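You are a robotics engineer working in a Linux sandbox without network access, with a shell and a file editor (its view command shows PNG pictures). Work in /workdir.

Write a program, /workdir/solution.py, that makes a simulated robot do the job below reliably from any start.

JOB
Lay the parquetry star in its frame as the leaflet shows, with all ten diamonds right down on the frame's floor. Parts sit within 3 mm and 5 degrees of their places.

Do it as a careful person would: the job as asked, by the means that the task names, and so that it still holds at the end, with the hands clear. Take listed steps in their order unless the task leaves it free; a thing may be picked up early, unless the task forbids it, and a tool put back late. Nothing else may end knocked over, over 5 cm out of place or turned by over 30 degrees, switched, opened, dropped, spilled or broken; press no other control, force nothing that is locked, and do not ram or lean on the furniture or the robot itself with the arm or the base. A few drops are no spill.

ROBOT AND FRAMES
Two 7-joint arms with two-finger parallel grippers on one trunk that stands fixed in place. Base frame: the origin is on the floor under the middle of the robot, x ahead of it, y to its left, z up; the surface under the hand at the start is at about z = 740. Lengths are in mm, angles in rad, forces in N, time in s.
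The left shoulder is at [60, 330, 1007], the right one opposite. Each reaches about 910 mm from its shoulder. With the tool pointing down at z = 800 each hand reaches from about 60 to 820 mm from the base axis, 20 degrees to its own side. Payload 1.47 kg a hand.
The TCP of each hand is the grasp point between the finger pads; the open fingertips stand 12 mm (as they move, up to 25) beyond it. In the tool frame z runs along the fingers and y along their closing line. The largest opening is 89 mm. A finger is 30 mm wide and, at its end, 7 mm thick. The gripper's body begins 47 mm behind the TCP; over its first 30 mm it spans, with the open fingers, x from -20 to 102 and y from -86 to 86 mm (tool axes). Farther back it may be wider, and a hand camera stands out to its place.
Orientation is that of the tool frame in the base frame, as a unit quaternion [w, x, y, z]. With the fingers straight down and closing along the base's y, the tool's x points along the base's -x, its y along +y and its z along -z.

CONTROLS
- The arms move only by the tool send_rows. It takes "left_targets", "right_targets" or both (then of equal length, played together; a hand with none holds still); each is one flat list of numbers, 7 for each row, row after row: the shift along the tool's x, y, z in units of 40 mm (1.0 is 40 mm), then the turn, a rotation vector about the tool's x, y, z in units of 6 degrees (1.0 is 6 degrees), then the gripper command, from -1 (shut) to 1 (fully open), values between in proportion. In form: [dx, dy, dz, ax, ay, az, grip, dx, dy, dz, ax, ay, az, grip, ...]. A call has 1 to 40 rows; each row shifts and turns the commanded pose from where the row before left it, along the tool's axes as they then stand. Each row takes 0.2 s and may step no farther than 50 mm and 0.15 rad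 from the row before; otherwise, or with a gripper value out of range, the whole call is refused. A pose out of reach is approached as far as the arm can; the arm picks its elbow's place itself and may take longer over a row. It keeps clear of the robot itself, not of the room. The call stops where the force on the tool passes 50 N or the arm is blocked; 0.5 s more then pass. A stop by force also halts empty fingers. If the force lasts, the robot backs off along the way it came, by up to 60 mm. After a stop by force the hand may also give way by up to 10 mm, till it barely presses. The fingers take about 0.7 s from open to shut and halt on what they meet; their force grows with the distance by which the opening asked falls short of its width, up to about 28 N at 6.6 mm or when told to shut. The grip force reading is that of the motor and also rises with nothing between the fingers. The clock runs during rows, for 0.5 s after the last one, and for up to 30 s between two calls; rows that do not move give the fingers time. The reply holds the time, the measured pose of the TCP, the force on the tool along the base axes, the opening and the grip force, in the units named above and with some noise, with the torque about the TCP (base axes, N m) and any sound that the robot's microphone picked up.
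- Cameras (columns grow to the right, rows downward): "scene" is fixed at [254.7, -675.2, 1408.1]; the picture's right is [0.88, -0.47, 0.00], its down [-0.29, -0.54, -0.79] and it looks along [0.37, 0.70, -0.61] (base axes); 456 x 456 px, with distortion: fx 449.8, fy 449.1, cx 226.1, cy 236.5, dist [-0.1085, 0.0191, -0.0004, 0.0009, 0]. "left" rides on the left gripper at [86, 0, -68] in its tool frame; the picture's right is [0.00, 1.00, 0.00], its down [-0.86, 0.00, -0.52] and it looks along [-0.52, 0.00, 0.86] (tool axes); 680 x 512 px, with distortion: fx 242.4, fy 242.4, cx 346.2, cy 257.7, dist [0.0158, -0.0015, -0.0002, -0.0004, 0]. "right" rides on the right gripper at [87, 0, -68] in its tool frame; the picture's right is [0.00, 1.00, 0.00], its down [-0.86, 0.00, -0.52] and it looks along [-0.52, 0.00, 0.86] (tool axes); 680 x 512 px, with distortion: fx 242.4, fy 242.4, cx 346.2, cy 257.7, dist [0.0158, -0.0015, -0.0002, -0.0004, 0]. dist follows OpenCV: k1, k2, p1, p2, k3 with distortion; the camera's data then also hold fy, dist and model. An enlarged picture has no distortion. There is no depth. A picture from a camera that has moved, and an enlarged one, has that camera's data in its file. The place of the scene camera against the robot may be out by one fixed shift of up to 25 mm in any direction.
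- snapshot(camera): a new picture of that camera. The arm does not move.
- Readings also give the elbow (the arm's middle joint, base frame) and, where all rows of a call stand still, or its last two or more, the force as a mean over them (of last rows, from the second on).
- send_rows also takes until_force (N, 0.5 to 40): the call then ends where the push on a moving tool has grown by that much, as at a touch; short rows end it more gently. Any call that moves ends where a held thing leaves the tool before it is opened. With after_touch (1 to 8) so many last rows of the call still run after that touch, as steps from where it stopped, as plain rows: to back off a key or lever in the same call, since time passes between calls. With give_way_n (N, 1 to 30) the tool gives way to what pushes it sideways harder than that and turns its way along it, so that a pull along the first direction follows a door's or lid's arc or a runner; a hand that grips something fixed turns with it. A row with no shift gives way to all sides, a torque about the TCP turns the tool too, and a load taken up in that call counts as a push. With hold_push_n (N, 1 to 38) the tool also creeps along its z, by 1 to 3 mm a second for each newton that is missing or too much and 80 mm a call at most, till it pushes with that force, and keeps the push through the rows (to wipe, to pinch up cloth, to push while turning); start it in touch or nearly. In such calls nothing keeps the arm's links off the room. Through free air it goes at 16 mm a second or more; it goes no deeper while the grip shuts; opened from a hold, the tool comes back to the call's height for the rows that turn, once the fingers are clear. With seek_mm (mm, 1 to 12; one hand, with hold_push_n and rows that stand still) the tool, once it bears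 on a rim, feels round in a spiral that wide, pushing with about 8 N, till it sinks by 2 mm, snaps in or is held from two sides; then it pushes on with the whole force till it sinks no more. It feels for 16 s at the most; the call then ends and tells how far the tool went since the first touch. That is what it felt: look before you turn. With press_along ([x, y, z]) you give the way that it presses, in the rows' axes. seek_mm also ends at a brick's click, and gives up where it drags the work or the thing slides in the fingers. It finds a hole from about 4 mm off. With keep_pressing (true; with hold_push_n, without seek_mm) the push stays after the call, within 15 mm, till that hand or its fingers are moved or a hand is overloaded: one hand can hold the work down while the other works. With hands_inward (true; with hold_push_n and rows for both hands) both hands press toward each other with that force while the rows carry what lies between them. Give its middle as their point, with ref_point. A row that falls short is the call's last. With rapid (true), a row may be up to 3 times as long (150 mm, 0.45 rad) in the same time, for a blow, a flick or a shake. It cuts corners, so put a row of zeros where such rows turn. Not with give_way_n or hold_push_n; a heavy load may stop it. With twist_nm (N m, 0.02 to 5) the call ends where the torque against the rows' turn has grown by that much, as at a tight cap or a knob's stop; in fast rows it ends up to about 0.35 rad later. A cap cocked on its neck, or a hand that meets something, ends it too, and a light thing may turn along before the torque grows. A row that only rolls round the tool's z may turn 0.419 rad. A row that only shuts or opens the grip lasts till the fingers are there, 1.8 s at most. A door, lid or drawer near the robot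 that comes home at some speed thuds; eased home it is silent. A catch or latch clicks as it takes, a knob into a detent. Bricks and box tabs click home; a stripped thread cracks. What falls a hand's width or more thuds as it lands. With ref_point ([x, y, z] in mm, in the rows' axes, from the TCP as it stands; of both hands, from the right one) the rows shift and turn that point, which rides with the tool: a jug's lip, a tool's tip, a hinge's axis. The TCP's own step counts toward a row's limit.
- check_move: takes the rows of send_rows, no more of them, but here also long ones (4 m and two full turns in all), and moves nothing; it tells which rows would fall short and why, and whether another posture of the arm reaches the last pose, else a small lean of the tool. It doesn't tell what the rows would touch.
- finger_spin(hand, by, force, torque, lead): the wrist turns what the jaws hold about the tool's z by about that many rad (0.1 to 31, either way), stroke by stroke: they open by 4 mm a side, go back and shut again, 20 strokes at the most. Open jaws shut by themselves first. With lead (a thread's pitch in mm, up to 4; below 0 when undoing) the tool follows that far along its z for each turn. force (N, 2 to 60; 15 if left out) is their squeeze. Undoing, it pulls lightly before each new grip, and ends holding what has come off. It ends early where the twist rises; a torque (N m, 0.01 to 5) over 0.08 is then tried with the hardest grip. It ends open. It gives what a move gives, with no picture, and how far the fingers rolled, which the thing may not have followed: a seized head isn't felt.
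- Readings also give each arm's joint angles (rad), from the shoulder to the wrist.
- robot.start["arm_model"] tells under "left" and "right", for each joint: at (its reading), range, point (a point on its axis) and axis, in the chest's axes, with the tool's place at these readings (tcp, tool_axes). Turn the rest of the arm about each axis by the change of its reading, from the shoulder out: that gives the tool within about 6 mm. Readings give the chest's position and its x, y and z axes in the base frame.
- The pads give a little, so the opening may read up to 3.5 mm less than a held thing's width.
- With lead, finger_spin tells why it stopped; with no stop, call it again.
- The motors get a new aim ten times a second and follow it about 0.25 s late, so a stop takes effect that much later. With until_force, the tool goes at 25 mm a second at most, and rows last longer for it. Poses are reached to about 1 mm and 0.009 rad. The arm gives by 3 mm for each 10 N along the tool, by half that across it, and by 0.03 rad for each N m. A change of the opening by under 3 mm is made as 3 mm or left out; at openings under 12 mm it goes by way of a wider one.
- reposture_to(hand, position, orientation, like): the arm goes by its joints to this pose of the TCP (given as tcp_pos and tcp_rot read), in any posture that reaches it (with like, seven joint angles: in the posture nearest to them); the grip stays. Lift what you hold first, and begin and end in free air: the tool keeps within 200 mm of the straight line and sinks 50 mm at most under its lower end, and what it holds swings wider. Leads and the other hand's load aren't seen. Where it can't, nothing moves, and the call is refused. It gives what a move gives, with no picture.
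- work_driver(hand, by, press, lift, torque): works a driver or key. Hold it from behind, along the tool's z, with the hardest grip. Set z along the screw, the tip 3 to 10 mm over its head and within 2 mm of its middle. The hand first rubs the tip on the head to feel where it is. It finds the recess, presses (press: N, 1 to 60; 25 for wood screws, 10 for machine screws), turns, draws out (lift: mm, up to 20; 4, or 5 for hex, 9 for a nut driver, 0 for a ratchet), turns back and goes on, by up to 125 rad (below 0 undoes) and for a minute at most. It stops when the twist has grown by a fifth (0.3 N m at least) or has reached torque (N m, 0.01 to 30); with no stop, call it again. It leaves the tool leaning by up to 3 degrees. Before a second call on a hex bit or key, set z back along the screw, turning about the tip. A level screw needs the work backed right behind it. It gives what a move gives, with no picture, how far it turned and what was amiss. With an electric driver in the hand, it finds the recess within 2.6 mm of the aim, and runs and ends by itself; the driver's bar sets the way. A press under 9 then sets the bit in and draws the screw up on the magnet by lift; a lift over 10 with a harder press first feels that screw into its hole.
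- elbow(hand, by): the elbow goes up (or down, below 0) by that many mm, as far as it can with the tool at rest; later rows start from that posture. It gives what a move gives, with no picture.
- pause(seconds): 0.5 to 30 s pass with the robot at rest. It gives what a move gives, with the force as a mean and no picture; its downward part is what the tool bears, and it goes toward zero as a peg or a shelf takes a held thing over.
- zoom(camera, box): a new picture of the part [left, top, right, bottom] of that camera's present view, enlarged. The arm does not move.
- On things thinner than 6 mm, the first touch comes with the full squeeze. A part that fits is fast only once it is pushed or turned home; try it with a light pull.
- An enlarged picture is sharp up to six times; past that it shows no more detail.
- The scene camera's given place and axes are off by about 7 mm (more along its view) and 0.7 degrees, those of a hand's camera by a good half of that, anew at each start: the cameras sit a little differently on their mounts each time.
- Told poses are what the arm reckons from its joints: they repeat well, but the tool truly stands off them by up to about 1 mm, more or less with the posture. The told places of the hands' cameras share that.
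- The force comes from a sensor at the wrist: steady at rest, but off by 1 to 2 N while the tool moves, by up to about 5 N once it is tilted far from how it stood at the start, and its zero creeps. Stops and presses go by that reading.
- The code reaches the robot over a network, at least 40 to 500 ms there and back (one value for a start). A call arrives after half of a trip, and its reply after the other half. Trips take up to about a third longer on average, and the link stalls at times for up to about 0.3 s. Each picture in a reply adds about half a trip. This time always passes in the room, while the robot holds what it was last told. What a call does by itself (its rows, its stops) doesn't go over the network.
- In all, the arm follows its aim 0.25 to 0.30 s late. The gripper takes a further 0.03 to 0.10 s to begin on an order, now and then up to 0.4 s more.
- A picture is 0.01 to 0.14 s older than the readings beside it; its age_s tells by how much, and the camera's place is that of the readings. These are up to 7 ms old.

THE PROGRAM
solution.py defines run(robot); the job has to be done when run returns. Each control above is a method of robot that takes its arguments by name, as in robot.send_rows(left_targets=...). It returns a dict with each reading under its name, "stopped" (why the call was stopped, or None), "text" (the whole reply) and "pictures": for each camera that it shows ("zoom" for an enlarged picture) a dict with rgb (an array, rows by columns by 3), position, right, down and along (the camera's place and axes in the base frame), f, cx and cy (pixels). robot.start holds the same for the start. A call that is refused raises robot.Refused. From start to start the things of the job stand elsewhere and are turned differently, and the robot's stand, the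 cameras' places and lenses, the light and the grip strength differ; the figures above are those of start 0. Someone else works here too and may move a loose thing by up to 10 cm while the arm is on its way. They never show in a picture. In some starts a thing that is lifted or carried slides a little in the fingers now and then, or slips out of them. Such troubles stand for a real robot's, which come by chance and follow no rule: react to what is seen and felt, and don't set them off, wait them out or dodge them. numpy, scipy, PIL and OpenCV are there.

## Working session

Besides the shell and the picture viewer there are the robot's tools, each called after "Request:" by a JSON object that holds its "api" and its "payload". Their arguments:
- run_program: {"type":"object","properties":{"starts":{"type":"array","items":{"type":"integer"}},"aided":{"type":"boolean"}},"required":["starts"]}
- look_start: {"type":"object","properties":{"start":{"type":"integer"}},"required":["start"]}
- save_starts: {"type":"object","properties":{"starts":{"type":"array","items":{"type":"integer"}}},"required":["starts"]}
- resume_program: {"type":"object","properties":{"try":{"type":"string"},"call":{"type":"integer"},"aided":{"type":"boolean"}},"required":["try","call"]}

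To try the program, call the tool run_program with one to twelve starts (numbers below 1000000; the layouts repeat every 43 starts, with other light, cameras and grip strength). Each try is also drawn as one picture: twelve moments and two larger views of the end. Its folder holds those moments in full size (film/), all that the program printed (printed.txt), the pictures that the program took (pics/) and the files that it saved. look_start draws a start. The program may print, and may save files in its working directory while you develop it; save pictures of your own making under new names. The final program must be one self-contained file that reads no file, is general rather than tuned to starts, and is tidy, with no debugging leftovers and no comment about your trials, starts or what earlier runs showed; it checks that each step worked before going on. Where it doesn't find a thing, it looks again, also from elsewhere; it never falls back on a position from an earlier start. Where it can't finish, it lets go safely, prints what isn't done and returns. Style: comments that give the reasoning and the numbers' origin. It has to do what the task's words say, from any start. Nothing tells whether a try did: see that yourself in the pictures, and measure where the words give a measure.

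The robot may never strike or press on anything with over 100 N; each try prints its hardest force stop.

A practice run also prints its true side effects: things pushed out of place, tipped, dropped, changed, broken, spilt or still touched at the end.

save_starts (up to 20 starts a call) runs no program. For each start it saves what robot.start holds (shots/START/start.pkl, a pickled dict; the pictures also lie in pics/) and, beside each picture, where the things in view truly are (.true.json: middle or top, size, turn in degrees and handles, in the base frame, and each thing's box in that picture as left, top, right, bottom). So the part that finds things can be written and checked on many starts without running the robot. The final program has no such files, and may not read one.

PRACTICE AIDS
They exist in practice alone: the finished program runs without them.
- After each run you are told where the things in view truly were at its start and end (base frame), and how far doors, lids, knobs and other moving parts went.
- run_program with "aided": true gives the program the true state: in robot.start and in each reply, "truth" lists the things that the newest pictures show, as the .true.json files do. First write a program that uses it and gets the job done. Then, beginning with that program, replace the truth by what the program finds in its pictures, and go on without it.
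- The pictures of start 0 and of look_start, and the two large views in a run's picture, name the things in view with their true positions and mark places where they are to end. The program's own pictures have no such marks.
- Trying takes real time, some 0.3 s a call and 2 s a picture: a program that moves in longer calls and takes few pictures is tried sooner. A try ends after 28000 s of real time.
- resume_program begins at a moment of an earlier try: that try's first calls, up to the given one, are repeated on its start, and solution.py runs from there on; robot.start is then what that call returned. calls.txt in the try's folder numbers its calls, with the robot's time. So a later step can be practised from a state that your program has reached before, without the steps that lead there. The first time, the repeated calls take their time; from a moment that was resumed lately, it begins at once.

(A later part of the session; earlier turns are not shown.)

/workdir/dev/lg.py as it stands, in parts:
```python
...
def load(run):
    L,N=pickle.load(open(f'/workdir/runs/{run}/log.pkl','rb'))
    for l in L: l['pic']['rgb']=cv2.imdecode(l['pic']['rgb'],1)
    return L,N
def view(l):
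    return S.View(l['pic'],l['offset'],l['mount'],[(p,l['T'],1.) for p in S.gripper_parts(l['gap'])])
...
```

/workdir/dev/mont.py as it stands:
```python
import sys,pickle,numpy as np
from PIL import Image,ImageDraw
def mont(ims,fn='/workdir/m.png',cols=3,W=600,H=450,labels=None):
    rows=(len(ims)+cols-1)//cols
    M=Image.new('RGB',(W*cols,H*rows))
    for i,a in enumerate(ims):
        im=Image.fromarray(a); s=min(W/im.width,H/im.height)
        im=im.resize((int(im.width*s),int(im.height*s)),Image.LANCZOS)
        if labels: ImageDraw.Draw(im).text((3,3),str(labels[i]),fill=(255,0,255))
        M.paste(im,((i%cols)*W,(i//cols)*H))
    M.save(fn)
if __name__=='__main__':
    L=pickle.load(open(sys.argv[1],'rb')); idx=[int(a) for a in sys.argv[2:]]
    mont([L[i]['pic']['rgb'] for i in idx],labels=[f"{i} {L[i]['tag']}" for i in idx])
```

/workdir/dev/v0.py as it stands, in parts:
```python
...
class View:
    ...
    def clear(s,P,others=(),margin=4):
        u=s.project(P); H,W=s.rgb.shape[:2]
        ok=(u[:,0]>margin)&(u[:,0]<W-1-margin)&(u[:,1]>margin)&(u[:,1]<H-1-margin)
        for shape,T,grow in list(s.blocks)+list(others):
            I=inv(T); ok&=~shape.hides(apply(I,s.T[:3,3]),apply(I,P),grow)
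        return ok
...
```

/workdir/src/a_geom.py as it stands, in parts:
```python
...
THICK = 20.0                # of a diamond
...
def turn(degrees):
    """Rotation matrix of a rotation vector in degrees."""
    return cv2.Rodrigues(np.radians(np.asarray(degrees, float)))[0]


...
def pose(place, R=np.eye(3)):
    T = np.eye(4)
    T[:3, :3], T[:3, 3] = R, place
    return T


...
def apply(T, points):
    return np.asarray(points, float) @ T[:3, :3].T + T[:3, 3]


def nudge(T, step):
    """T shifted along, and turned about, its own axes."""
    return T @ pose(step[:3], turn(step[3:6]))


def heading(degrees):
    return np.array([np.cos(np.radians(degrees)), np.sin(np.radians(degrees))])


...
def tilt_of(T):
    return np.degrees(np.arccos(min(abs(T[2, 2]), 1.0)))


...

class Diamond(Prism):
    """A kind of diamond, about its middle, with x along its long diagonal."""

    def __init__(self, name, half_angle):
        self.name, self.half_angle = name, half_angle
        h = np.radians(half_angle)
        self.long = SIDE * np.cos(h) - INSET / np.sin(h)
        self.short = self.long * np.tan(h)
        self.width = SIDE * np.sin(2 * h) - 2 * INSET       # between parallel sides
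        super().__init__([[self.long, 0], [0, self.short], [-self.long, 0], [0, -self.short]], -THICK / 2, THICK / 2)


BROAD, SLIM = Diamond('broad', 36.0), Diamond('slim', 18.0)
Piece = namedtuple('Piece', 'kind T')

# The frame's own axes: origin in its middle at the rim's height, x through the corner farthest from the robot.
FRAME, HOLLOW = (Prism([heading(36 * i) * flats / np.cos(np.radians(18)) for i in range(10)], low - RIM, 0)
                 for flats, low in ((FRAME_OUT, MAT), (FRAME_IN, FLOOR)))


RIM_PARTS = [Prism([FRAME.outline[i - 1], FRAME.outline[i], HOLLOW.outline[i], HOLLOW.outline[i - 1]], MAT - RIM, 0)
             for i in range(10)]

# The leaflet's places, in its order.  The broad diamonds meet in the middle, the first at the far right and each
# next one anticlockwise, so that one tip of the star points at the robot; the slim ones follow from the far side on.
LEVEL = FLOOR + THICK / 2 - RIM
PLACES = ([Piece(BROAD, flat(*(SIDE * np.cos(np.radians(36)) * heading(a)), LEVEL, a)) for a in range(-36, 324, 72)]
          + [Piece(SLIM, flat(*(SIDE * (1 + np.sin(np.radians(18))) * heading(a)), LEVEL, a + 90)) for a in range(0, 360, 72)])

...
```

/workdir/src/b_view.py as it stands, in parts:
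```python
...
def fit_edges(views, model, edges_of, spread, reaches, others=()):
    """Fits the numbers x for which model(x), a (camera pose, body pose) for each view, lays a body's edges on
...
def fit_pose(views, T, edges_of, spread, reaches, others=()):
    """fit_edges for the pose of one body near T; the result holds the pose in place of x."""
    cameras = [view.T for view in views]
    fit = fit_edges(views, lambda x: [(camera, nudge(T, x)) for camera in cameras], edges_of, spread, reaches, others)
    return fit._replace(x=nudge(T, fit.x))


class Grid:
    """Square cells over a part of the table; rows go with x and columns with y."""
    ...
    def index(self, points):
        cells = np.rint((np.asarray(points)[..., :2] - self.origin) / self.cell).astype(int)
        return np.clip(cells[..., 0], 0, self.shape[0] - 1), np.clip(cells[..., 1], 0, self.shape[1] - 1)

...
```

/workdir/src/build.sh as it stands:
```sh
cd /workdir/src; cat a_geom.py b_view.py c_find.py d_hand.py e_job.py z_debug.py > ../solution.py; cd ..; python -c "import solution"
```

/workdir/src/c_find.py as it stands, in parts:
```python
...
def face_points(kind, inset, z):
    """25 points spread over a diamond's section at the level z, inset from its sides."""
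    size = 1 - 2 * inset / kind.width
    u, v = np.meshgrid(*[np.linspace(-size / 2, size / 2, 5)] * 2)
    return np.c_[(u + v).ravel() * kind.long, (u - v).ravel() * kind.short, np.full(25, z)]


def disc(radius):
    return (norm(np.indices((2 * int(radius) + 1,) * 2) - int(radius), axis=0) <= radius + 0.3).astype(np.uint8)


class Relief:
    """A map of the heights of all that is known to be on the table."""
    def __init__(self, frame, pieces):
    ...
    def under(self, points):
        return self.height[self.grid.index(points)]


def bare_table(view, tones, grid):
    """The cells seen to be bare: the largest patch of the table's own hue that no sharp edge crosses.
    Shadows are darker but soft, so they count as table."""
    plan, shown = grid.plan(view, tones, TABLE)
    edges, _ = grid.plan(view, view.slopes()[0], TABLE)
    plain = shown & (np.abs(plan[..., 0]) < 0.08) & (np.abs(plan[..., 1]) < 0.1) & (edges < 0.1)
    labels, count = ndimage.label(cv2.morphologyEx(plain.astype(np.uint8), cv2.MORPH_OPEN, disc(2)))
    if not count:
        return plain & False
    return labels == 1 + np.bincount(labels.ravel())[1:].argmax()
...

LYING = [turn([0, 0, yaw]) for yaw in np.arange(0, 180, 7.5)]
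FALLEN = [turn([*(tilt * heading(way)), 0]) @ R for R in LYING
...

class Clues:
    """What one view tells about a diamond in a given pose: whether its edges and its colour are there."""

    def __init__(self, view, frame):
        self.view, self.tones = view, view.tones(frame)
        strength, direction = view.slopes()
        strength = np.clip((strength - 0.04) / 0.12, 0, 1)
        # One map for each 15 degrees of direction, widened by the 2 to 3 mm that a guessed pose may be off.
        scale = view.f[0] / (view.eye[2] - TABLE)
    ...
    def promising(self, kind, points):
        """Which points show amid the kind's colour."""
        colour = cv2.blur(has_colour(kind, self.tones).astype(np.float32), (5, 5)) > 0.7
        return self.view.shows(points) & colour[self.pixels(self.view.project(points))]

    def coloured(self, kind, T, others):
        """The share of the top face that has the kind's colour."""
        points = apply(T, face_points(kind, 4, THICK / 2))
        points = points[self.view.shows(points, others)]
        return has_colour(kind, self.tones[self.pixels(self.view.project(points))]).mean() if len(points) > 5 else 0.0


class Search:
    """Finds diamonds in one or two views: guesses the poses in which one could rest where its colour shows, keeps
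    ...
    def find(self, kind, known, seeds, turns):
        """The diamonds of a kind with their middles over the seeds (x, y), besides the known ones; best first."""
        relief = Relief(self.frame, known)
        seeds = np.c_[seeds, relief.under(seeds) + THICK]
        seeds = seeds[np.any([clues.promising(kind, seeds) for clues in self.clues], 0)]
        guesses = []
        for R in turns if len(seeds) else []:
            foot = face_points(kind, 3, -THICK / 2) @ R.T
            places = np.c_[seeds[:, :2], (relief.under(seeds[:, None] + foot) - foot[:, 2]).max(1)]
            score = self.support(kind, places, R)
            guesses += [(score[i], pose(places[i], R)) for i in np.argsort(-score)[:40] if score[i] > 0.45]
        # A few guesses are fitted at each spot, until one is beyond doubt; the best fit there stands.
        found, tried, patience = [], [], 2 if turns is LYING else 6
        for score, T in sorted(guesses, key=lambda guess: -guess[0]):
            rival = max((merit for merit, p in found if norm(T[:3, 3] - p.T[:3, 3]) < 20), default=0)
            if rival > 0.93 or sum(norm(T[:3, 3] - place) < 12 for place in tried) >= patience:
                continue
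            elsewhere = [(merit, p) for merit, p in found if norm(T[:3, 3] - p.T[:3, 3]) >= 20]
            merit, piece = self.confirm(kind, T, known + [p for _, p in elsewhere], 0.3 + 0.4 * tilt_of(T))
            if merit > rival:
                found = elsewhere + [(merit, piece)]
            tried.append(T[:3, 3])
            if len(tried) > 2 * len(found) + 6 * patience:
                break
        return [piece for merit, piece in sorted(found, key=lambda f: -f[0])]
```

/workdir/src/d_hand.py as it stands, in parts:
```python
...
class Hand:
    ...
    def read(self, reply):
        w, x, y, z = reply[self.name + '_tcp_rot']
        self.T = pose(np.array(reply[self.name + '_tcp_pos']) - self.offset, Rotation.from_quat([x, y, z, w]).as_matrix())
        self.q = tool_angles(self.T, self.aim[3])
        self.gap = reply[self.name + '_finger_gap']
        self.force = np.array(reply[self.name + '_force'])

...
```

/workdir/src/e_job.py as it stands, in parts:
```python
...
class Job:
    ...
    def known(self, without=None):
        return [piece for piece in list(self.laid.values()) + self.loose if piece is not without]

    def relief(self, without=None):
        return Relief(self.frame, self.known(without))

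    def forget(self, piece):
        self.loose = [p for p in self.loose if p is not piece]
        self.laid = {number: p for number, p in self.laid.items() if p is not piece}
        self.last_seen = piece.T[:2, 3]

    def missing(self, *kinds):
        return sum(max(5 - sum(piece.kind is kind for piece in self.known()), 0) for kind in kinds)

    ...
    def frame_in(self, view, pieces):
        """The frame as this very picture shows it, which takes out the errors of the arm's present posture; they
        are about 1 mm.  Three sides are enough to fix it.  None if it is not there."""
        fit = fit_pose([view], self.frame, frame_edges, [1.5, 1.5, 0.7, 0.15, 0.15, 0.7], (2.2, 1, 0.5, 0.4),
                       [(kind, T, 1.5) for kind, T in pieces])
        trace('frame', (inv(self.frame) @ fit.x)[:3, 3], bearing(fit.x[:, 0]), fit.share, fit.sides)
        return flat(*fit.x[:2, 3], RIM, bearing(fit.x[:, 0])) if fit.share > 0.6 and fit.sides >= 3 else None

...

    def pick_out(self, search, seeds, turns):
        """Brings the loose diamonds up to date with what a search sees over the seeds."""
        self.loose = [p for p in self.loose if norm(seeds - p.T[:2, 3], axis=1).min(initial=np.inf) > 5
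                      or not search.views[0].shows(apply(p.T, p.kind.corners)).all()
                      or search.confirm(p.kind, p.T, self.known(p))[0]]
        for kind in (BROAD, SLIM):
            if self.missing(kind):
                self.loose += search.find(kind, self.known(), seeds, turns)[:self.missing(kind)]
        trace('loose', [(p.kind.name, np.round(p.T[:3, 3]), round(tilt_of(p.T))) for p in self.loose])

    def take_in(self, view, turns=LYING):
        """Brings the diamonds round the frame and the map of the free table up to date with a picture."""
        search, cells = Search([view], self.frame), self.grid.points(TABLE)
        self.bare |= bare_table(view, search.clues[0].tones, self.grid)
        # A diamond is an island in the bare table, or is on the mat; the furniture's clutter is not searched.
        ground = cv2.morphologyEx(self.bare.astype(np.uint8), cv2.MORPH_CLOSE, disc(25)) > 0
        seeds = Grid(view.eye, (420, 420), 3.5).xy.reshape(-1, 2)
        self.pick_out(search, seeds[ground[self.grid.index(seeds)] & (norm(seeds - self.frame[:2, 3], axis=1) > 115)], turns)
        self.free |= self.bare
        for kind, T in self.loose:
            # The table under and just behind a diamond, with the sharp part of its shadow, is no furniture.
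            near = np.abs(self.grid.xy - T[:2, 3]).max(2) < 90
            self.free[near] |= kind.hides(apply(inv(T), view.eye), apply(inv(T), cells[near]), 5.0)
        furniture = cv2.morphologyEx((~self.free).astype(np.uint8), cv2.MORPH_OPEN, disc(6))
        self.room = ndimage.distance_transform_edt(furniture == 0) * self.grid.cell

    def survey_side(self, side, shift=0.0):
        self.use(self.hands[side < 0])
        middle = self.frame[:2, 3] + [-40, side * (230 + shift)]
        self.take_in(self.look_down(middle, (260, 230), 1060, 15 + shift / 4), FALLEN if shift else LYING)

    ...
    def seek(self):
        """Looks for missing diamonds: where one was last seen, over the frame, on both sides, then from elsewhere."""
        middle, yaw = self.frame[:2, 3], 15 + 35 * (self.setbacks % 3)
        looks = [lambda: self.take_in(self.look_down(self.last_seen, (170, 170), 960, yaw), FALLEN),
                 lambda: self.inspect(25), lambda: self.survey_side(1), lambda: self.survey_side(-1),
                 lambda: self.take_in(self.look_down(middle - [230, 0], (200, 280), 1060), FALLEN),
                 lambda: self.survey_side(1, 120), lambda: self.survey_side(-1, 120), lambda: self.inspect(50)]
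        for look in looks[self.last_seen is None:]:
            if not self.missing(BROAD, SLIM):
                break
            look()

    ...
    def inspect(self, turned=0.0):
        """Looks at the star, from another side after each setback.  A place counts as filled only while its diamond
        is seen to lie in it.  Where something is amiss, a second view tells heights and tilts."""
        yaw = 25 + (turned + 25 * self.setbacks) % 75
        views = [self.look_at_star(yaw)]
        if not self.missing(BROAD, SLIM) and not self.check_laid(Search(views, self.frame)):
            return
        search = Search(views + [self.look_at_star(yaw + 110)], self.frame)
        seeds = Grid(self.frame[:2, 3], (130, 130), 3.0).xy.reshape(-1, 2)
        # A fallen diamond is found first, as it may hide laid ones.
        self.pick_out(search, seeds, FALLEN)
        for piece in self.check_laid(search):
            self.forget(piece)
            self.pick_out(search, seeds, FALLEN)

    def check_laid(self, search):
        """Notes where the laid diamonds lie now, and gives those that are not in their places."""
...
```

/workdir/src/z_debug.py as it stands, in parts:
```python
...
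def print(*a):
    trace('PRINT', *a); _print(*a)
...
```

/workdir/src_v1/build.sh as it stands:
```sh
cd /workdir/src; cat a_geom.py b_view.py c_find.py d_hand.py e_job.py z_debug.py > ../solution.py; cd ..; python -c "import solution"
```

View /workdir/start0/pics/000_scene.png

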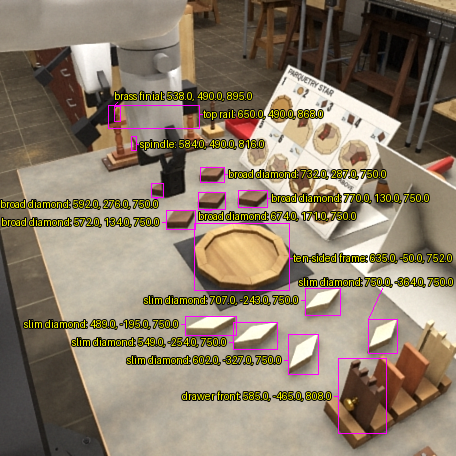

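```bash
cd /workdir && sh src/build.sh && cat dev/lg.py dev/t9.py dev/ov.py; nproc; free -g | head -2
```

```text
import sys,pickle,cv2,numpy as np
sys.path[:0]=['/workdir','/workdir/dev']
import solution as S
from mont import mont
np.set_printoptions(precision=2,suppress=True,linewidth=200)
def load(run):
    L,N=pickle.load(open(f'/workdir/runs/{run}/log.pkl','rb'))
    for l in L: l['pic']['rgb']=cv2.imdecode(l['pic']['rgb'],1)
    return L,N
def view(l):
    return S.View(l['pic'],l['offset'],l['mount'],[(p,l['T'],1.) for p in S.gripper_parts(l['gap'])])
if __name__=='__main__':
    L,N=load(sys.argv[1])
    if len(sys.argv)==2:
        print(' '.join(f"{i}:{l['h'][0]}:{l['tag']}" for i,l in enumerate(L)))
    else:
        idx=[int(a) for a in sys.argv[2:]]; n=len(idx); c=min(n,3 if n>4 else 2)
        mont([L[i]['pic']['rgb'] for i in idx],cols=c,W=500 if n>4 else 680,H=377 if n>4 else 513,labels=[f"{i} {L[i]['tag']}" for i in idx])
# replay the surveys of old runs through the new take_in
from lg import *
import time
for run in ['012_start5','013_start8','013_start22','013_start33','013_start0']:
    L,N=load(run); j=S.Job.__new__(S.Job); idx=[i for i,l in enumerate(L) if l['tag']=='survey_side'][:2]
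    j.frame=L[idx[0]]['frame']; j.laid={}; j.loose=[]; j.grid=S.Relief(j.frame,[]).grid
    j.bare=np.abs(S.apply(S.inv(j.frame),j.grid.points(S.RIM))[...,:2]).max(2)<S.MAT_HALF+4; j.free=j.bare.copy()
    t=time.time(); S.TR.clear()
    for i in idx: j.take_in(view(L[i]))
    old=L[idx[1]+1]['loose']
    print(run,len(j.loose),len(old),round(time.time()-t,1),[round(min(np.linalg.norm(p.T[:3,3]-T[:3,3]) for k,T in old),1) for p in j.loose],sum('confirm' in t for t in S.TR))
from lg import *
def overlay(v,items,z=5,half=None,others=()):
    """items: (edges_of,T). crop round first"""
    im=cv2.resize(v.rgb,None,fx=z,fy=z,interpolation=cv2.INTER_CUBIC).clip(0,255).astype(np.uint8); U=[]
    for E,T in items:
        P,D,Sl,_=S.edge_points(E(S.apply(S.inv(T),v.eye))); ok=v.shows(S.apply(T,P),others); P,D,Sl=P[ok],D[ok],Sl[ok]
        if not len(P): continue
        u=v.project(S.apply(T,P)); U.append(u)
        f,n,st,sc=v.find_edges(S.apply(T,P),D@T[:3,:3].T,0.5+np.linalg.norm(Sl,axis=1))
        for a,b,s in zip(u,f,st):
            cv2.circle(im,tuple(((a+.5)*z).astype(int)),1,(255,0,0),-1)
            if s>S.FAINT: cv2.circle(im,tuple(((b+.5)*z).astype(int)),1,(0,255,0),-1)
    if half:
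        c=(U[0].mean(0)*z).astype(int); h=int(half*z); im=im[max(c[1]-h,0):c[1]+h,max(c[0]-h,0):c[0]+h]
    return im
2
               total        used        free      shared  buff/cache   available
Mem:               3           0           3           0           0           3
```

```bash
cd /workdir && cat > /tmp/ls.py <<'EOF'
import sys; sys.path.insert(0,'/workdir/dev'); sys.path.insert(0,'/workdir')
from lg import *
for s in (1,2,3,4,6,7):
    LOG,NOTE=load('014_start%d'%s)
    prev=None; out=[]
    for i,l in enumerate(LOG):
        if l['tag']=='inspect' and i+1<len(LOG) and LOG[i+1]['tag']=='inspect':
            odd=[(t[0][:2],np.round(t[1]).astype(int).tolist(),round(t[3])) for t in l['truth'] if 'diamond' in t[0] and (abs(t[1][2]-761)>1 and abs(t[1][2]-750)>1 or t[3]>2)]
            if odd!=prev: out.append((i,odd))
            prev=odd
    print(s,len(LOG),out)
print(LOG[20]['truth'][:3])
EOF
python /tmp/ls.py
```

```text
Traceback (most recent call last):
  File "/tmp/ls.py", line 8, in <module>
    odd=[(t[0][:2],np.round(t[1]).astype(int).tolist(),round(t[3])) for t in l['truth'] if 'diamond' in t[0] and (abs(t[1][2]-761)>1 and abs(t[1][2]-750)>1 or t[3]>2)]
                                                                                                        ~^^^
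KeyError: 0
```

```bash
cd /workdir && cat > /tmp/ls.py <<'EOF'
import sys; sys.path.insert(0,'/workdir/dev'); sys.path.insert(0,'/workdir')
from lg import *
for s in (1,2,3,4,6,7):
    LOG,NOTE=load('014_start%d'%s)
    if s==1: print(LOG[20]['truth'][:2])
    prev=None; out=[]
    for i,l in enumerate(LOG):
        if l['tag']=='inspect' and i+1<len(LOG) and LOG[i+1]['tag']=='inspect':
            odd=[(t['name'][:2],np.round(t['centre']).astype(int).tolist(),round(t.get('tilt',0))) for t in l['truth'] if 'diamond' in t['name'] and (abs(t['centre'][2]-761)>1 and abs(t['centre'][2]-750)>1 or t.get('tilt',0)>2)]
            if odd!=prev: out.append((i,odd))
            prev=odd
    print(s,len(LOG),out)
EOF
python /tmp/ls.py
```

```text
[{'name': 'broad diamond', 'centre': [618.0, -24.0, 761.0], 'size': [58.0, 80.0, 20.0], 'yaw': -125.0, 'tilt': 0, 'foot_top_z': [751.0, 771.0]}, {'name': 'broad diamond', 'centre': [618.0, 23.0, 761.0], 'size': [58.0, 80.0, 20.0], 'yaw': -53.0, 'tilt': 0, 'foot_top_z': [751.0, 771.0]}]
1 64 [(10, []), (14, [('br', [624, 26, 775], 37)]), (21, [('br', [528, 97, 765], 27)]), (30, []), (49, [('sl', [604, 62, 767], 9)]), (56, [('sl', [504, -51, 771], 0)])]
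2 82 [(10, []), (28, [('sl', [645, -19, 781], 0)]), (31, [('sl', [670, -27, 775], 90)])]
3 105 [(21, []), (24, [('br', [592, 49, 766], 13)]), (26, []), (35, [('sl', [706, 49, 772], 54)]), (39, [('sl', [654, 117, 771], 16)]), (44, []), (48, [('sl', [578, 90, 771], 44)]), (52, [('sl', [569, -49, 757], 90)])]
4 70 [(10, []), (42, [('sl', [658, 65, 771], 0)]), (44, [('sl', [657, 61, 767], 14)]), (46, [('sl', [658, 61, 767], 16)]), (48, [('sl', [658, 62, 767], 17)]), (50, [('sl', [659, 62, 767], 17)])]
6 73 [(12, []), (37, [('br', [603, -34, 771], 0)]), (55, [('sl', [647, 73, 781], 0)]), (59, []), (70, [('sl', [655, -13, 771], 17)])]
7 91 [(12, []), (21, [('br', [626, 6, 766], 14)]), (26, []), (40, [('br', [621, -89, 765], 7)]), (44, [('sl', [684, -31, 781], 0)]), (50, [('sl', [647, -22, 781], 0)]), (54, []), (57, [('sl', [580, -6, 771], 0)]), (59, [('sl', [579, -10, 771], 0)]), (63, [('sl', [578, -89, 771], 0)]), (65, [('sl', [578, -91, 771], 0)]), (67, [('sl', [581, -88, 771], 27)]), (69, [('sl', [581, -88, 771], 29)]), (71, [('sl', [580, -88, 771], 33)])]
```

```bash
cd /workdir && cp -r src src_v2 && python - <<'EOF'
import re
def sub(path, old, new, count=1):
    s=open(path).read(); assert old in s, (path, old[:60]); open(path,'w').write(s.replace(old,new,count))

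sub('src/b_view.py', '''    """fit_edges for the pose of one body near T; the result holds the pose in place of x."""
    cameras = [view.T for view in views]
    fit = fit_edges(views, lambda x: [(camera, nudge(T, x)) for camera in cameras], edges_of, spread, reaches, others)
    return fit._replace(x=nudge(T, fit.x))
''','''    """fit_edges for the pose of one body near T, with the spreads in the base's axes; gives the pose in place of x."""
    def moved(x):
        return pose(T[:3, 3] + x[:3], turn(x[3:]) @ T[:3, :3])

    cameras = [view.T for view in views]
    fit = fit_edges(views, lambda x: [(camera, moved(x)) for camera in cameras], edges_of, spread, reaches, others)
    return fit._replace(x=moved(fit.x))
''')

sub('src/a_geom.py', '''        super().__init__([[self.long, 0], [0, self.short], [-self.long, 0], [0, -self.short]], -THICK / 2, THICK / 2)

''','''        super().__init__([[self.long, 0], [0, self.short], [-self.long, 0], [0, -self.short]], -THICK / 2, THICK / 2)
        self.core = np.concatenate([self.section(CORE, z * (THICK / 2 - CORE), 7) for z in (1, 0, -1)])

    def section(self, inset, z, count=5):
        """Points spread over its section at the level z, inset from its sides."""
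        size = 1 - 2 * inset / self.width
        u, v = np.meshgrid(*[np.linspace(-size / 2, size / 2, count)] * 2)
        return np.c_[(u + v).ravel() * self.long, (u - v).ravel() * self.short, np.full(count ** 2, z)]

    def upper_part(self, T):
        """The highest third of its core at the pose T."""
        points = apply(T, self.core)
        return points[np.argsort(-points[:, 2])[:len(points) // 3]]

    def slope(self, T):
        """How far it is from resting on one of its faces, lying or standing."""
        return np.degrees(np.arccos(min((self.normals @ T[2, :3]).max(), 1.0)))

''')
sub('src/a_geom.py', '''class Diamond(Prism):''','''CORE = 3.0      # a diamond is probed by points this far inside it, which forgives a pose that is a little off


class Diamond(Prism):''')
s=open('src/c_find.py').read()
s=re.sub(r'def face_points.*?\n\n\ndef disc','def disc',s,flags=re.S)
open('src/c_find.py','w').write(s)
for f in ('src/c_find.py','src/e_job.py'):
    s=open(f).read()
    s=re.sub(r'face_points\(([\w.]+), ',r'\1.section(',s)
    open(f,'w').write(s)

sub('src/c_find.py','''        return self.height[self.grid.index(points)]
''','''        return self.height[self.grid.index(points)]

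    def rest(self, kind, spots, R):
        """For a diamond turned by R and let down over each of the spots (x, y): the height of its middle, and whether
        it would stay so, being borne on all sides of its middle.  Only uneven ground leaves that in some doubt."""
        core = kind.core @ R.T
        ground = self.under(spots[:, None] + core[:, :2])
        heights = ground - core[:, 2] + CORE
        borne = heights > (heights.max(1) - np.clip(np.ptp(ground, axis=1), 0.5, CORE))[:, None]
        beyond = core[:, :2] @ heading(np.arange(0, 360, 45)) > -CORE
        return heights.max(1), (borne.astype(np.float32) @ beyond.astype(np.float32)).all(1)
''')
s=open('src/c_find.py').read()
i=s.index('LYING = ['); j=s.index('class Clues')
s=s[:i]+'''# The turns that are tried: about the upright, and for a fallen diamond also about its short and long diagonals.
LYING = [turn([0, 0, yaw]) for yaw in np.arange(0, 180, 7.5)]
FALLEN = [R @ turn([0, pitch, 0]) @ turn([roll, 0, 0])
          for R, pitch, roll in product(LYING, range(-36, 37, 9), np.arange(-90, 90, 11.25))]


'''+s[j:]
open('src/c_find.py','w').write(s)
sub('src/c_find.py','''        """The share of the top face that has the kind's colour."""
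        points = apply(T, kind.section(4, THICK / 2))
''','''        """The share of its upper part that has the kind's colour."""
        points = kind.upper_part(T)
''')
sub('src/c_find.py','''        foot = apply(fit.x, kind.section(3, -THICK / 2))
        afloat = (foot[:, 2] - Relief(self.frame, known).under(foot)).min()
''','''        afloat = fit.x[2, 3] - Relief(self.frame, known).rest(kind, fit.x[None, :2, 3], fit.x[:3, :3])[0][0]
''')
sub('src/c_find.py','''        seeds = np.c_[seeds, relief.under(seeds) + THICK]
        seeds = seeds[np.any([clues.promising(kind, seeds) for clues in self.clues], 0)]
''','''        seeds = seeds[np.any([clues.promising(kind, np.c_[seeds, relief.under(seeds) + THICK]) for clues in self.clues], 0)]
''')
sub('src/c_find.py','''            foot = kind.section(3, -THICK / 2) @ R.T
            places = np.c_[seeds[:, :2], (relief.under(seeds[:, None] + foot) - foot[:, 2]).max(1)]
''','''            heights, steady = relief.rest(kind, seeds, R)
            places = np.c_[seeds, heights][steady]
''')
sub('src/c_find.py','0.3 + 0.4 * tilt_of(T))','0.3 + 0.4 * kind.slope(T))')
sub('src/e_job.py','''        for kind in (BROAD, SLIM):
            if self.missing(kind):
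                self.loose += search.find(kind, self.known(), seeds, turns)[:self.missing(kind)]
''','''        for turns, kind in product((LYING, FALLEN) if fallen else (LYING,), (BROAD, SLIM)):
            if self.missing(kind):
                self.loose += search.find(kind, self.known(), seeds, turns)[:self.missing(kind)]
''')
sub('src/e_job.py','def pick_out(self, search, seeds, turns):','def pick_out(self, search, seeds, fallen=True):')
sub('src/e_job.py','def take_in(self, view, turns=LYING):','def take_in(self, view, fallen=True):')
sub('src/e_job.py','> 115)], turns)','> 115)], fallen)')
sub('src/e_job.py','FALLEN if shift else LYING)','bool(shift))')
s=open('src/e_job.py').read()
s=s.replace('yaw), FALLEN)','yaw))').replace('1060), FALLEN)','1060))').replace('seeds, FALLEN)','seeds)')
open('src/e_job.py','w').write(s)
EOF
grep -n "FALLEN\|face_points" src/*.py; sh src/build.sh
cat > dev/t10.py <<'EOF'
# replay inspect pairs of aided runs through the search and compare with the truth
from lg import *
import time
def job_from(l):
    j=S.Job.__new__(S.Job); j.frame=l['frame']; K={'broad':S.BROAD,'slim':S.SLIM}
    j.laid={n:S.Piece(S.PLACES[n].kind,T) for n,T in l['laid'].items()}
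    j.loose=[S.Piece(K[k],T) for k,T in l['loose'] if np.linalg.norm(T[:2,3]-j.frame[:2,3])>135]; j.setbacks=0
    return j
def replay(L,i,verbose=False):
    j=job_from(L[i]); vs=[view(L[i]),view(L[i+1])]; S.TR.clear(); t=time.time()
    for v in vs:
        f=j.frame_in(v,j.known()); v.T=j.frame@S.inv(f)@v.T
    before=len(j.loose); laid=set(j.laid)
    se=S.Search(vs,j.frame); seeds=S.Grid(j.frame[:2,3],(130,130),3.).xy.reshape(-1,2)
    j.pick_out(se,seeds)
    for p in j.check_laid(se):
        j.forget(p); j.pick_out(se,seeds)
    tr=[t for t in L[i+1]['truth'] if 'diamond' in t['name']]
    fc=[t for t in L[i+1]['truth'] if 'frame' in t['name']][0]['centre']; d=np.r_[np.array(fc[:2])-j.frame[:2,3],0]
    out=[]
    for p in j.loose:
        if np.linalg.norm(p.T[:2,3]-j.frame[:2,3])>135: continue
        b=min(tr,key=lambda t:np.linalg.norm(p.T[:3,3]+d-t['centre']))
        out.append('%s err %s tilt %.0f/%s'%(p.kind.name,np.round(p.T[:3,3]+d-b['centre'],1),S.tilt_of(p.T),b['tilt']))
    if verbose: print('\n'.join(S.TR))
    return 'missing %d'%j.missing(S.BROAD,S.SLIM),out,'unlaid',laid-set(j.laid),'%.0fs'%(time.time()-t),sum('confirm' in t for t in S.TR)
if __name__=='__main__':
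    if len(sys.argv)>2:
        L,N=load(sys.argv[1]); print(*replay(L,int(sys.argv[2]),True))
    else:
        import glob
        for run in sorted(glob.glob('/workdir/runs/%s*'%sys.argv[1])):
            run=run.split('/')[-1]; L,N=load(run); prev=None; i=0
            while i<len(L)-1:
                l=L[i]
                if l['tag']=='inspect' and L[i+1]['tag']=='inspect':
                    odd=[(t['name'][:2],np.round(t['centre']).astype(int).tolist(),round(t.get('tilt',0))) for t in l['truth'] if 'diamond' in t['name'] and (abs(t['centre'][2]-761)>1 and abs(t['centre'][2]-750)>1 or t.get('tilt',0)>2)]
                    if odd!=prev or not odd: print(run,i,odd,'->',*replay(L,i),flush=True)
                    prev=odd; i+=1
                i+=1
EOF
cd dev && timeout 560 python t10.py 014
```

```text
src/c_find.py:94:FALLEN = [R @ turn([0, pitch, 0]) @ turn([roll, 0, 0])
src/e_job.py:191:        for turns, kind in product((LYING, FALLEN) if fallen else (LYING,), (BROAD, SLIM)):
014_start1 10 [] -> missing 0 ['broad err [0.4 0.1 0. ] tilt 0/0'] unlaid set() 1s 2
014_start1 14 [('br', [624, 26, 775], 37)] -> missing 0 ['broad err [ 0.1  0.2 -0.4] tilt 38/37'] unlaid set() 19s 15
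014_start1 21 [('br', [528, 97, 765], 27)] -> missing 0 ['broad err [-0.3  0.1 -0.8] tilt 28/27'] unlaid set() 24s 18
014_start1 30 [] -> missing 0 ['broad err [-0.4 -0.1  0.2] tilt 0/0'] unlaid set() 1s 4
014_start1 32 [] -> missing 0 [] unlaid set() 1s 0
014_start1 34 [] -> missing 0 [] unlaid set() 1s 0
014_start1 36 [] -> missing 0 [] unlaid set() 1s 0
014_start1 45 [] -> missing 0 ['slim err [-0.1  0.4  0.4] tilt 0/0'] unlaid set() 1s 1
014_start1 49 [('sl', [604, 62, 767], 9)] -> missing 0 ['slim err [-0.3 -0.6  0.4] tilt 8/9'] unlaid set() 13s 32
014_start1 56 [('sl', [504, -51, 771], 0)] -> missing 0 ['slim err [-0.  -0.7 -0.3] tilt 0/0'] unlaid set() 1s 10
014_start2 10 [] -> missing 0 ['broad err [ 0.5 -0.2  0.3] tilt 0/0'] unlaid set() 1s 2
014_start2 20 [] -> missing 0 ['broad err [ 0.2 -0.6 -0.1] tilt 0/0'] unlaid set() 1s 2
014_start2 24 [] -> missing 0 ['broad err [ 0.  -0.  -0.1] tilt 0/0'] unlaid set() 1s 2
014_start2 28 [('sl', [645, -19, 781], 0)] -> missing 0 ['slim err [-0.4  0.3 -0.6] tilt 0/0'] unlaid set() 1s 1
014_start2 31 [('sl', [670, -27, 775], 90)] -> missing 1 [] unlaid set() 23s 38
014_start3 21 [] -> missing 0 [] unlaid set() 1s 0
014_start3 24 [('br', [592, 49, 766], 13)] -> missing 0 ['broad err [ 0.5 -0.1  0.3] tilt 14/13'] unlaid set() 27s 24
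014_start3 26 [] -> missing 0 [] unlaid set() 1s 0
014_start3 35 [('sl', [706, 49, 772], 54)] -> missing 0 ['slim err [0.3 0.4 0. ] tilt 56/54'] unlaid set() 11s 41
014_start3 39 [('sl', [654, 117, 771], 16)] -> missing 0 ['slim err [-0.1 -0.2  0.8] tilt 16/16'] unlaid set() 12s 31
014_start3 44 [] -> missing 0 [] unlaid set() 1s 0
014_start3 48 [('sl', [578, 90, 771], 44)] -> missing 0 ['slim err [-0.2 -0.  -0.3] tilt 42/44'] unlaid set() 18s 45
014_start3 52 [('sl', [569, -49, 757], 90)] -> missing 0 ['slim err [-0.7 -1.5 -1.6] tilt 87/90'] unlaid set() 22s 47
014_start4 10 [] -> missing 0 ['broad err [-0.6 -0.7  0.4] tilt 0/0'] unlaid set() 1s 1
014_start4 13 [] -> missing 0 ['broad err [-0.6 -0.8  0.2] tilt 0/0'] unlaid set() 1s 1
014_start4 22 [] -> missing 0 ['broad err [0.3 0.3 0.2] tilt 0/0'] unlaid set() 1s 1
014_start4 26 [] -> missing 0 [] unlaid set() 1s 0
014_start4 42 [('sl', [658, 65, 771], 0)] -> missing 0 ['slim err [ 0.3 -0.   0.3] tilt 0/0'] unlaid set() 1s 3
014_start4 44 [('sl', [657, 61, 767], 14)] -> missing 0 ['slim err [ 0.  -1.4 -1.7] tilt 0/14'] unlaid set() 1s 4
014_start4 46 [('sl', [658, 61, 767], 16)] -> missing 0 ['slim err [-1.  -0.1  0.4] tilt 16/16'] unlaid set() 14s 32
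014_start4 48 [('sl', [658, 62, 767], 17)] -> missing 0 ['slim err [ 0.6 -0.5  0.3] tilt 16/17'] unlaid set() 18s 31
014_start4 50 [('sl', [659, 62, 767], 17)] -> missing 0 ['slim err [-0.1 -2.4 -1.9] tilt 0/17'] unlaid set() 1s 4
014_start6 12 [] -> missing 0 ['broad err [-0.4 -0.5  0.4] tilt 0/0'] unlaid set() 1s 1
014_start6 15 [] -> missing 0 ['broad err [-0.3 -0.4 -0. ] tilt 0/0'] unlaid set() 1s 1
014_start6 24 [] -> missing 0 ['broad err [-0.6 -0.3 -0. ] tilt 0/0'] unlaid set() 1s 3
014_start6 26 [] -> missing 0 [] unlaid set() 1s 0
014_start6 28 [] -> missing 0 [] unlaid set() 1s 0
014_start6 32 [] -> missing 0 ['broad err [-0.3 -0.8  0.1] tilt 0/0'] unlaid set() 1s 3
014_start6 34 [] -> missing 0 [] unlaid set() 1s 0
014_start6 37 [('br', [603, -34, 771], 0)] -> missing 0 ['broad err [-0.3  0.4  0.3] tilt 0/0'] unlaid set() 1s 3
014_start6 55 [('sl', [647, 73, 781], 0)] -> missing 0 ['slim err [-0.8 -0.3  0. ] tilt 0/0'] unlaid set() 1s 3
014_start6 59 [] -> missing 0 [] unlaid set() 1s 0
014_start6 66 [] -> missing 0 ['slim err [ 1.7 -1.   0.5] tilt 0/0'] unlaid {8} 2s 15
014_start6 70 [('sl', [655, -13, 771], 17)] -> missing 0 ['slim err [ 0.4  0.  -0.8] tilt 20/17'] unlaid set() 27s 52
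014_start7 12 [] -> missing 0 ['broad err [-0.7 -0.   0.1] tilt 0/0'] unlaid set() 1s 2
014_start7 14 [] -> missing 0 [] unlaid set() 1s 0
014_start7 16 [] -> missing 0 [] unlaid set() 1s 0
014_start7 18 [] -> missing 0 [] unlaid set() 0s 0
014_start7 21 [('br', [626, 6, 766], 14)] -> missing 0 ['broad err [0.9 0.1 0.2] tilt 14/14'] unlaid set() 14s 3
014_start7 26 [] -> missing 0 [] unlaid set() 1s 0
014_start7 29 [] -> missing 0 ['broad err [-0.1  0.1 -0.1] tilt 0/0'] unlaid set() 1s 4
014_start7 31 [] -> missing 0 [] unlaid set() 1s 0
014_start7 35 [] -> missing 0 ['broad err [-0.8 -0.2 -0.4] tilt 0/0'] unlaid {0} 1s 2
014_start7 40 [('br', [621, -89, 765], 7)] -> missing 0 ['broad err [-0.4 -0.2  0.1] tilt 6/7'] unlaid set() 36s 19
014_start7 44 [('sl', [684, -31, 781], 0)] -> missing 0 ['slim err [-0.2 -0.4  0.2] tilt 0/0'] unlaid set() 1s 5
014_start7 50 [('sl', [647, -22, 781], 0)] -> missing 0 ['slim err [-0.2 -0.4  0.6] tilt 0/0'] unlaid set() 1s 6
014_start7 54 [] -> missing 0 [] unlaid set() 1s 0
014_start7 57 [('sl', [580, -6, 771], 0)] -> missing 0 ['slim err [0.4 0.5 0.4] tilt 0/0'] unlaid set() 1s 5
014_start7 59 [('sl', [579, -10, 771], 0)] -> missing 0 ['slim err [0.3 0.6 0.6] tilt 0/0'] unlaid set() 1s 6
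014_start7 63 [('sl', [578, -89, 771], 0)] -> missing 0 ['slim err [-1.4  0.7 -0.1] tilt 0/0'] unlaid set() 1s 7
014_start7 65 [('sl', [578, -91, 771], 0)] -> missing 0 ['slim err [-1.6  0.4 -0.4] tilt 0/0'] unlaid set() 1s 8
014_start7 67 [('sl', [581, -88, 771], 27)] -> missing 0 ['slim err [-0.3  0.5 -0.3] tilt 26/27'] unlaid set() 24s 49
014_start7 69 [('sl', [581, -88, 771], 29)] -> missing 0 ['slim err [-0.8  1.2 -0.4] tilt 28/29'] unlaid set() 27s 50
014_start7 71 [('sl', [580, -88, 771], 33)] -> missing 0 ['slim err [-0.5  1.1 -0.6] tilt 32/33'] unlaid set() 27s 55
```

```bash
cd /workdir/dev && for a in "014_start4 44" "014_start4 50" "014_start4 42" "014_start7 63" "014_start7 65" "014_start6 66" "014_start2 28"; do echo "== $a"; python t10.py $a | grep -v "frame\|inspect" | awk '{ if ($0 ~ /confirm/) { n=NF; if ($(n-4)>0.75) print } else print }' | cut -c1-150; done; python t10.py 014_start2 31 | grep -v "frame\|inspect" | cut -c1-150| sort -k9,9r | head -8; python lg.py 014_start2 31 32
```

```text
== 014_start4 44
c0 p-1 confirm slim [656.0 60.5 765.3] 0.04 0.95 8 0.91 1.00 4.31
c0 p-1 confirm slim [656.0 60.6 765.3] 0.04 0.95 8 0.91 1.00 4.26
c0 p-1 loose ((slim [769.0 -179.0 750.0] 0) (slim [642.0 -322.0 749.0] 0) (slim [738.0 -253.0 749.0] 0) (slim [656.0 61.0 765.0] 0))
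missing 0 ['slim err [ 0.  -1.4 -1.7] tilt 0/14'] unlaid set() 1s 4
== 014_start4 50
c0 p-1 confirm slim [656.9 59.6 765.1] 0.03 0.86 8 0.87 1.00 4.14
c0 p-1 confirm slim [657.0 59.6 765.2] 0.03 0.86 8 0.87 1.00 4.16
c0 p-1 loose ((slim [769.0 -179.0 750.0] 0) (slim [642.0 -322.0 749.0] 0) (slim [738.0 -253.0 749.0] 0) (slim [657.0 60.0 765.0] 0))
missing 0 ['slim err [-0.1 -2.4 -1.9] tilt 0/17'] unlaid set() 1s 4
== 014_start4 42
c0 p-1 confirm slim [657.3 66.0 771.3] 0.03 1.00 8 0.96 1.00 0.33
c0 p-1 loose ((slim [769.0 -179.0 750.0] 0) (slim [642.0 -322.0 749.0] 0) (slim [738.0 -253.0 749.0] 0) (slim [657.0 66.0 771.0] 0))
missing 0 ['slim err [ 0.3 -0.   0.3] tilt 0/0'] unlaid set() 1s 3
== 014_start7 63
c0 p-1 confirm slim [577.2 -88.8 770.9] 0.27 1.00 8 0.90 1.00 -0.15
c0 p-1 loose ((slim [749.0 -369.0 750.0] 0) (slim [577.0 -89.0 771.0] 0))
missing 0 ['slim err [-1.4  0.7 -0.1] tilt 0/0'] unlaid set() 1s 7
== 014_start7 65
c0 p-1 confirm slim [577.0 -91.0 770.6] 0.18 1.00 8 0.92 1.00 -0.47
c0 p-1 confirm slim [656.7 11.3 781.4] 0.07 0.76 8 0.49 0.86 0.40
c0 p-1 confirm slim [656.3 11.7 779.8] 0.12 0.76 8 0.52 0.86 -1.24
c0 p-1 loose ((slim [749.0 -369.0 750.0] 0) (slim [577.0 -91.0 771.0] 0))
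missing 0 ['slim err [-1.6  0.4 -0.4] tilt 0/0'] unlaid set() 2s 8
== 014_start6 66
c0 p-1 loose ((slim [753.0 -100.0 751.0] 0))
c0 p-1 confirm slim [584.1 10.5 761.5] 0.02 0.92 6 0.91 1.00 0.50
c0 p-1 confirm slim [580.6 13.1 764.0] 0.03 0.79 8 0.95 1.00 3.01
c0 p-1 confirm slim [578.9 85.1 779.3] 0.25 0.88 8 0.63 1.00 -1.76
c0 p-1 confirm slim [644.1 103.5 779.9] 0.07 0.77 8 0.63 0.78 -1.22
c0 p-1 loose ((slim [753.0 -100.0 751.0] 0) (slim [584.0 11.0 761.0] 0))
missing 0 ['slim err [ 1.7 -1.   0.5] tilt 0/0'] unlaid {8} 2s 15
== 014_start2 28
c0 p-1 confirm slim [644.1 -18.8 780.4] 0.22 1.00 8 0.93 1.00 -0.60
c0 p-1 loose ((slim [685.0 -223.0 749.0] 0) (slim [501.0 -320.0 751.0] 0) (slim [626.0 -278.0 749.0] 0) (slim [669.0 -226.0 769.0] 0) (slim [644.0 -19
missing 0 ['slim err [-0.4  0.3 -0.6] tilt 0/0'] unlaid set() 1s 1
c0 p-1 confirm slim [669.3 -27.3 774.6] 89.94 0.98 6 0.65 1.00 -0.85
c0 p-1 confirm slim [669.3 -27.3 774.6] 89.95 0.98 6 0.65 1.00 -0.85
c0 p-1 confirm slim [669.3 -27.3 774.6] 89.94 0.97 6 0.65 1.00 -0.86
c0 p-1 confirm slim [669.6 -27.5 774.5] 88.13 0.96 6 0.65 1.00 -1.14
c0 p-1 confirm slim [669.6 -27.5 774.5] 88.07 0.94 6 0.65 1.00 -1.15
c0 p-1 confirm slim [669.7 -27.5 774.5] 88.07 0.94 6 0.65 1.00 -1.15
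c0 p-1 confirm slim [536.6 71.6 757.8] 79.22 0.82 6 0.41 0.55 2.26
c0 p-1 confirm slim [667.5 -54.7 778.3] 53.87 0.76 8 0.54 0.98 1.00
```

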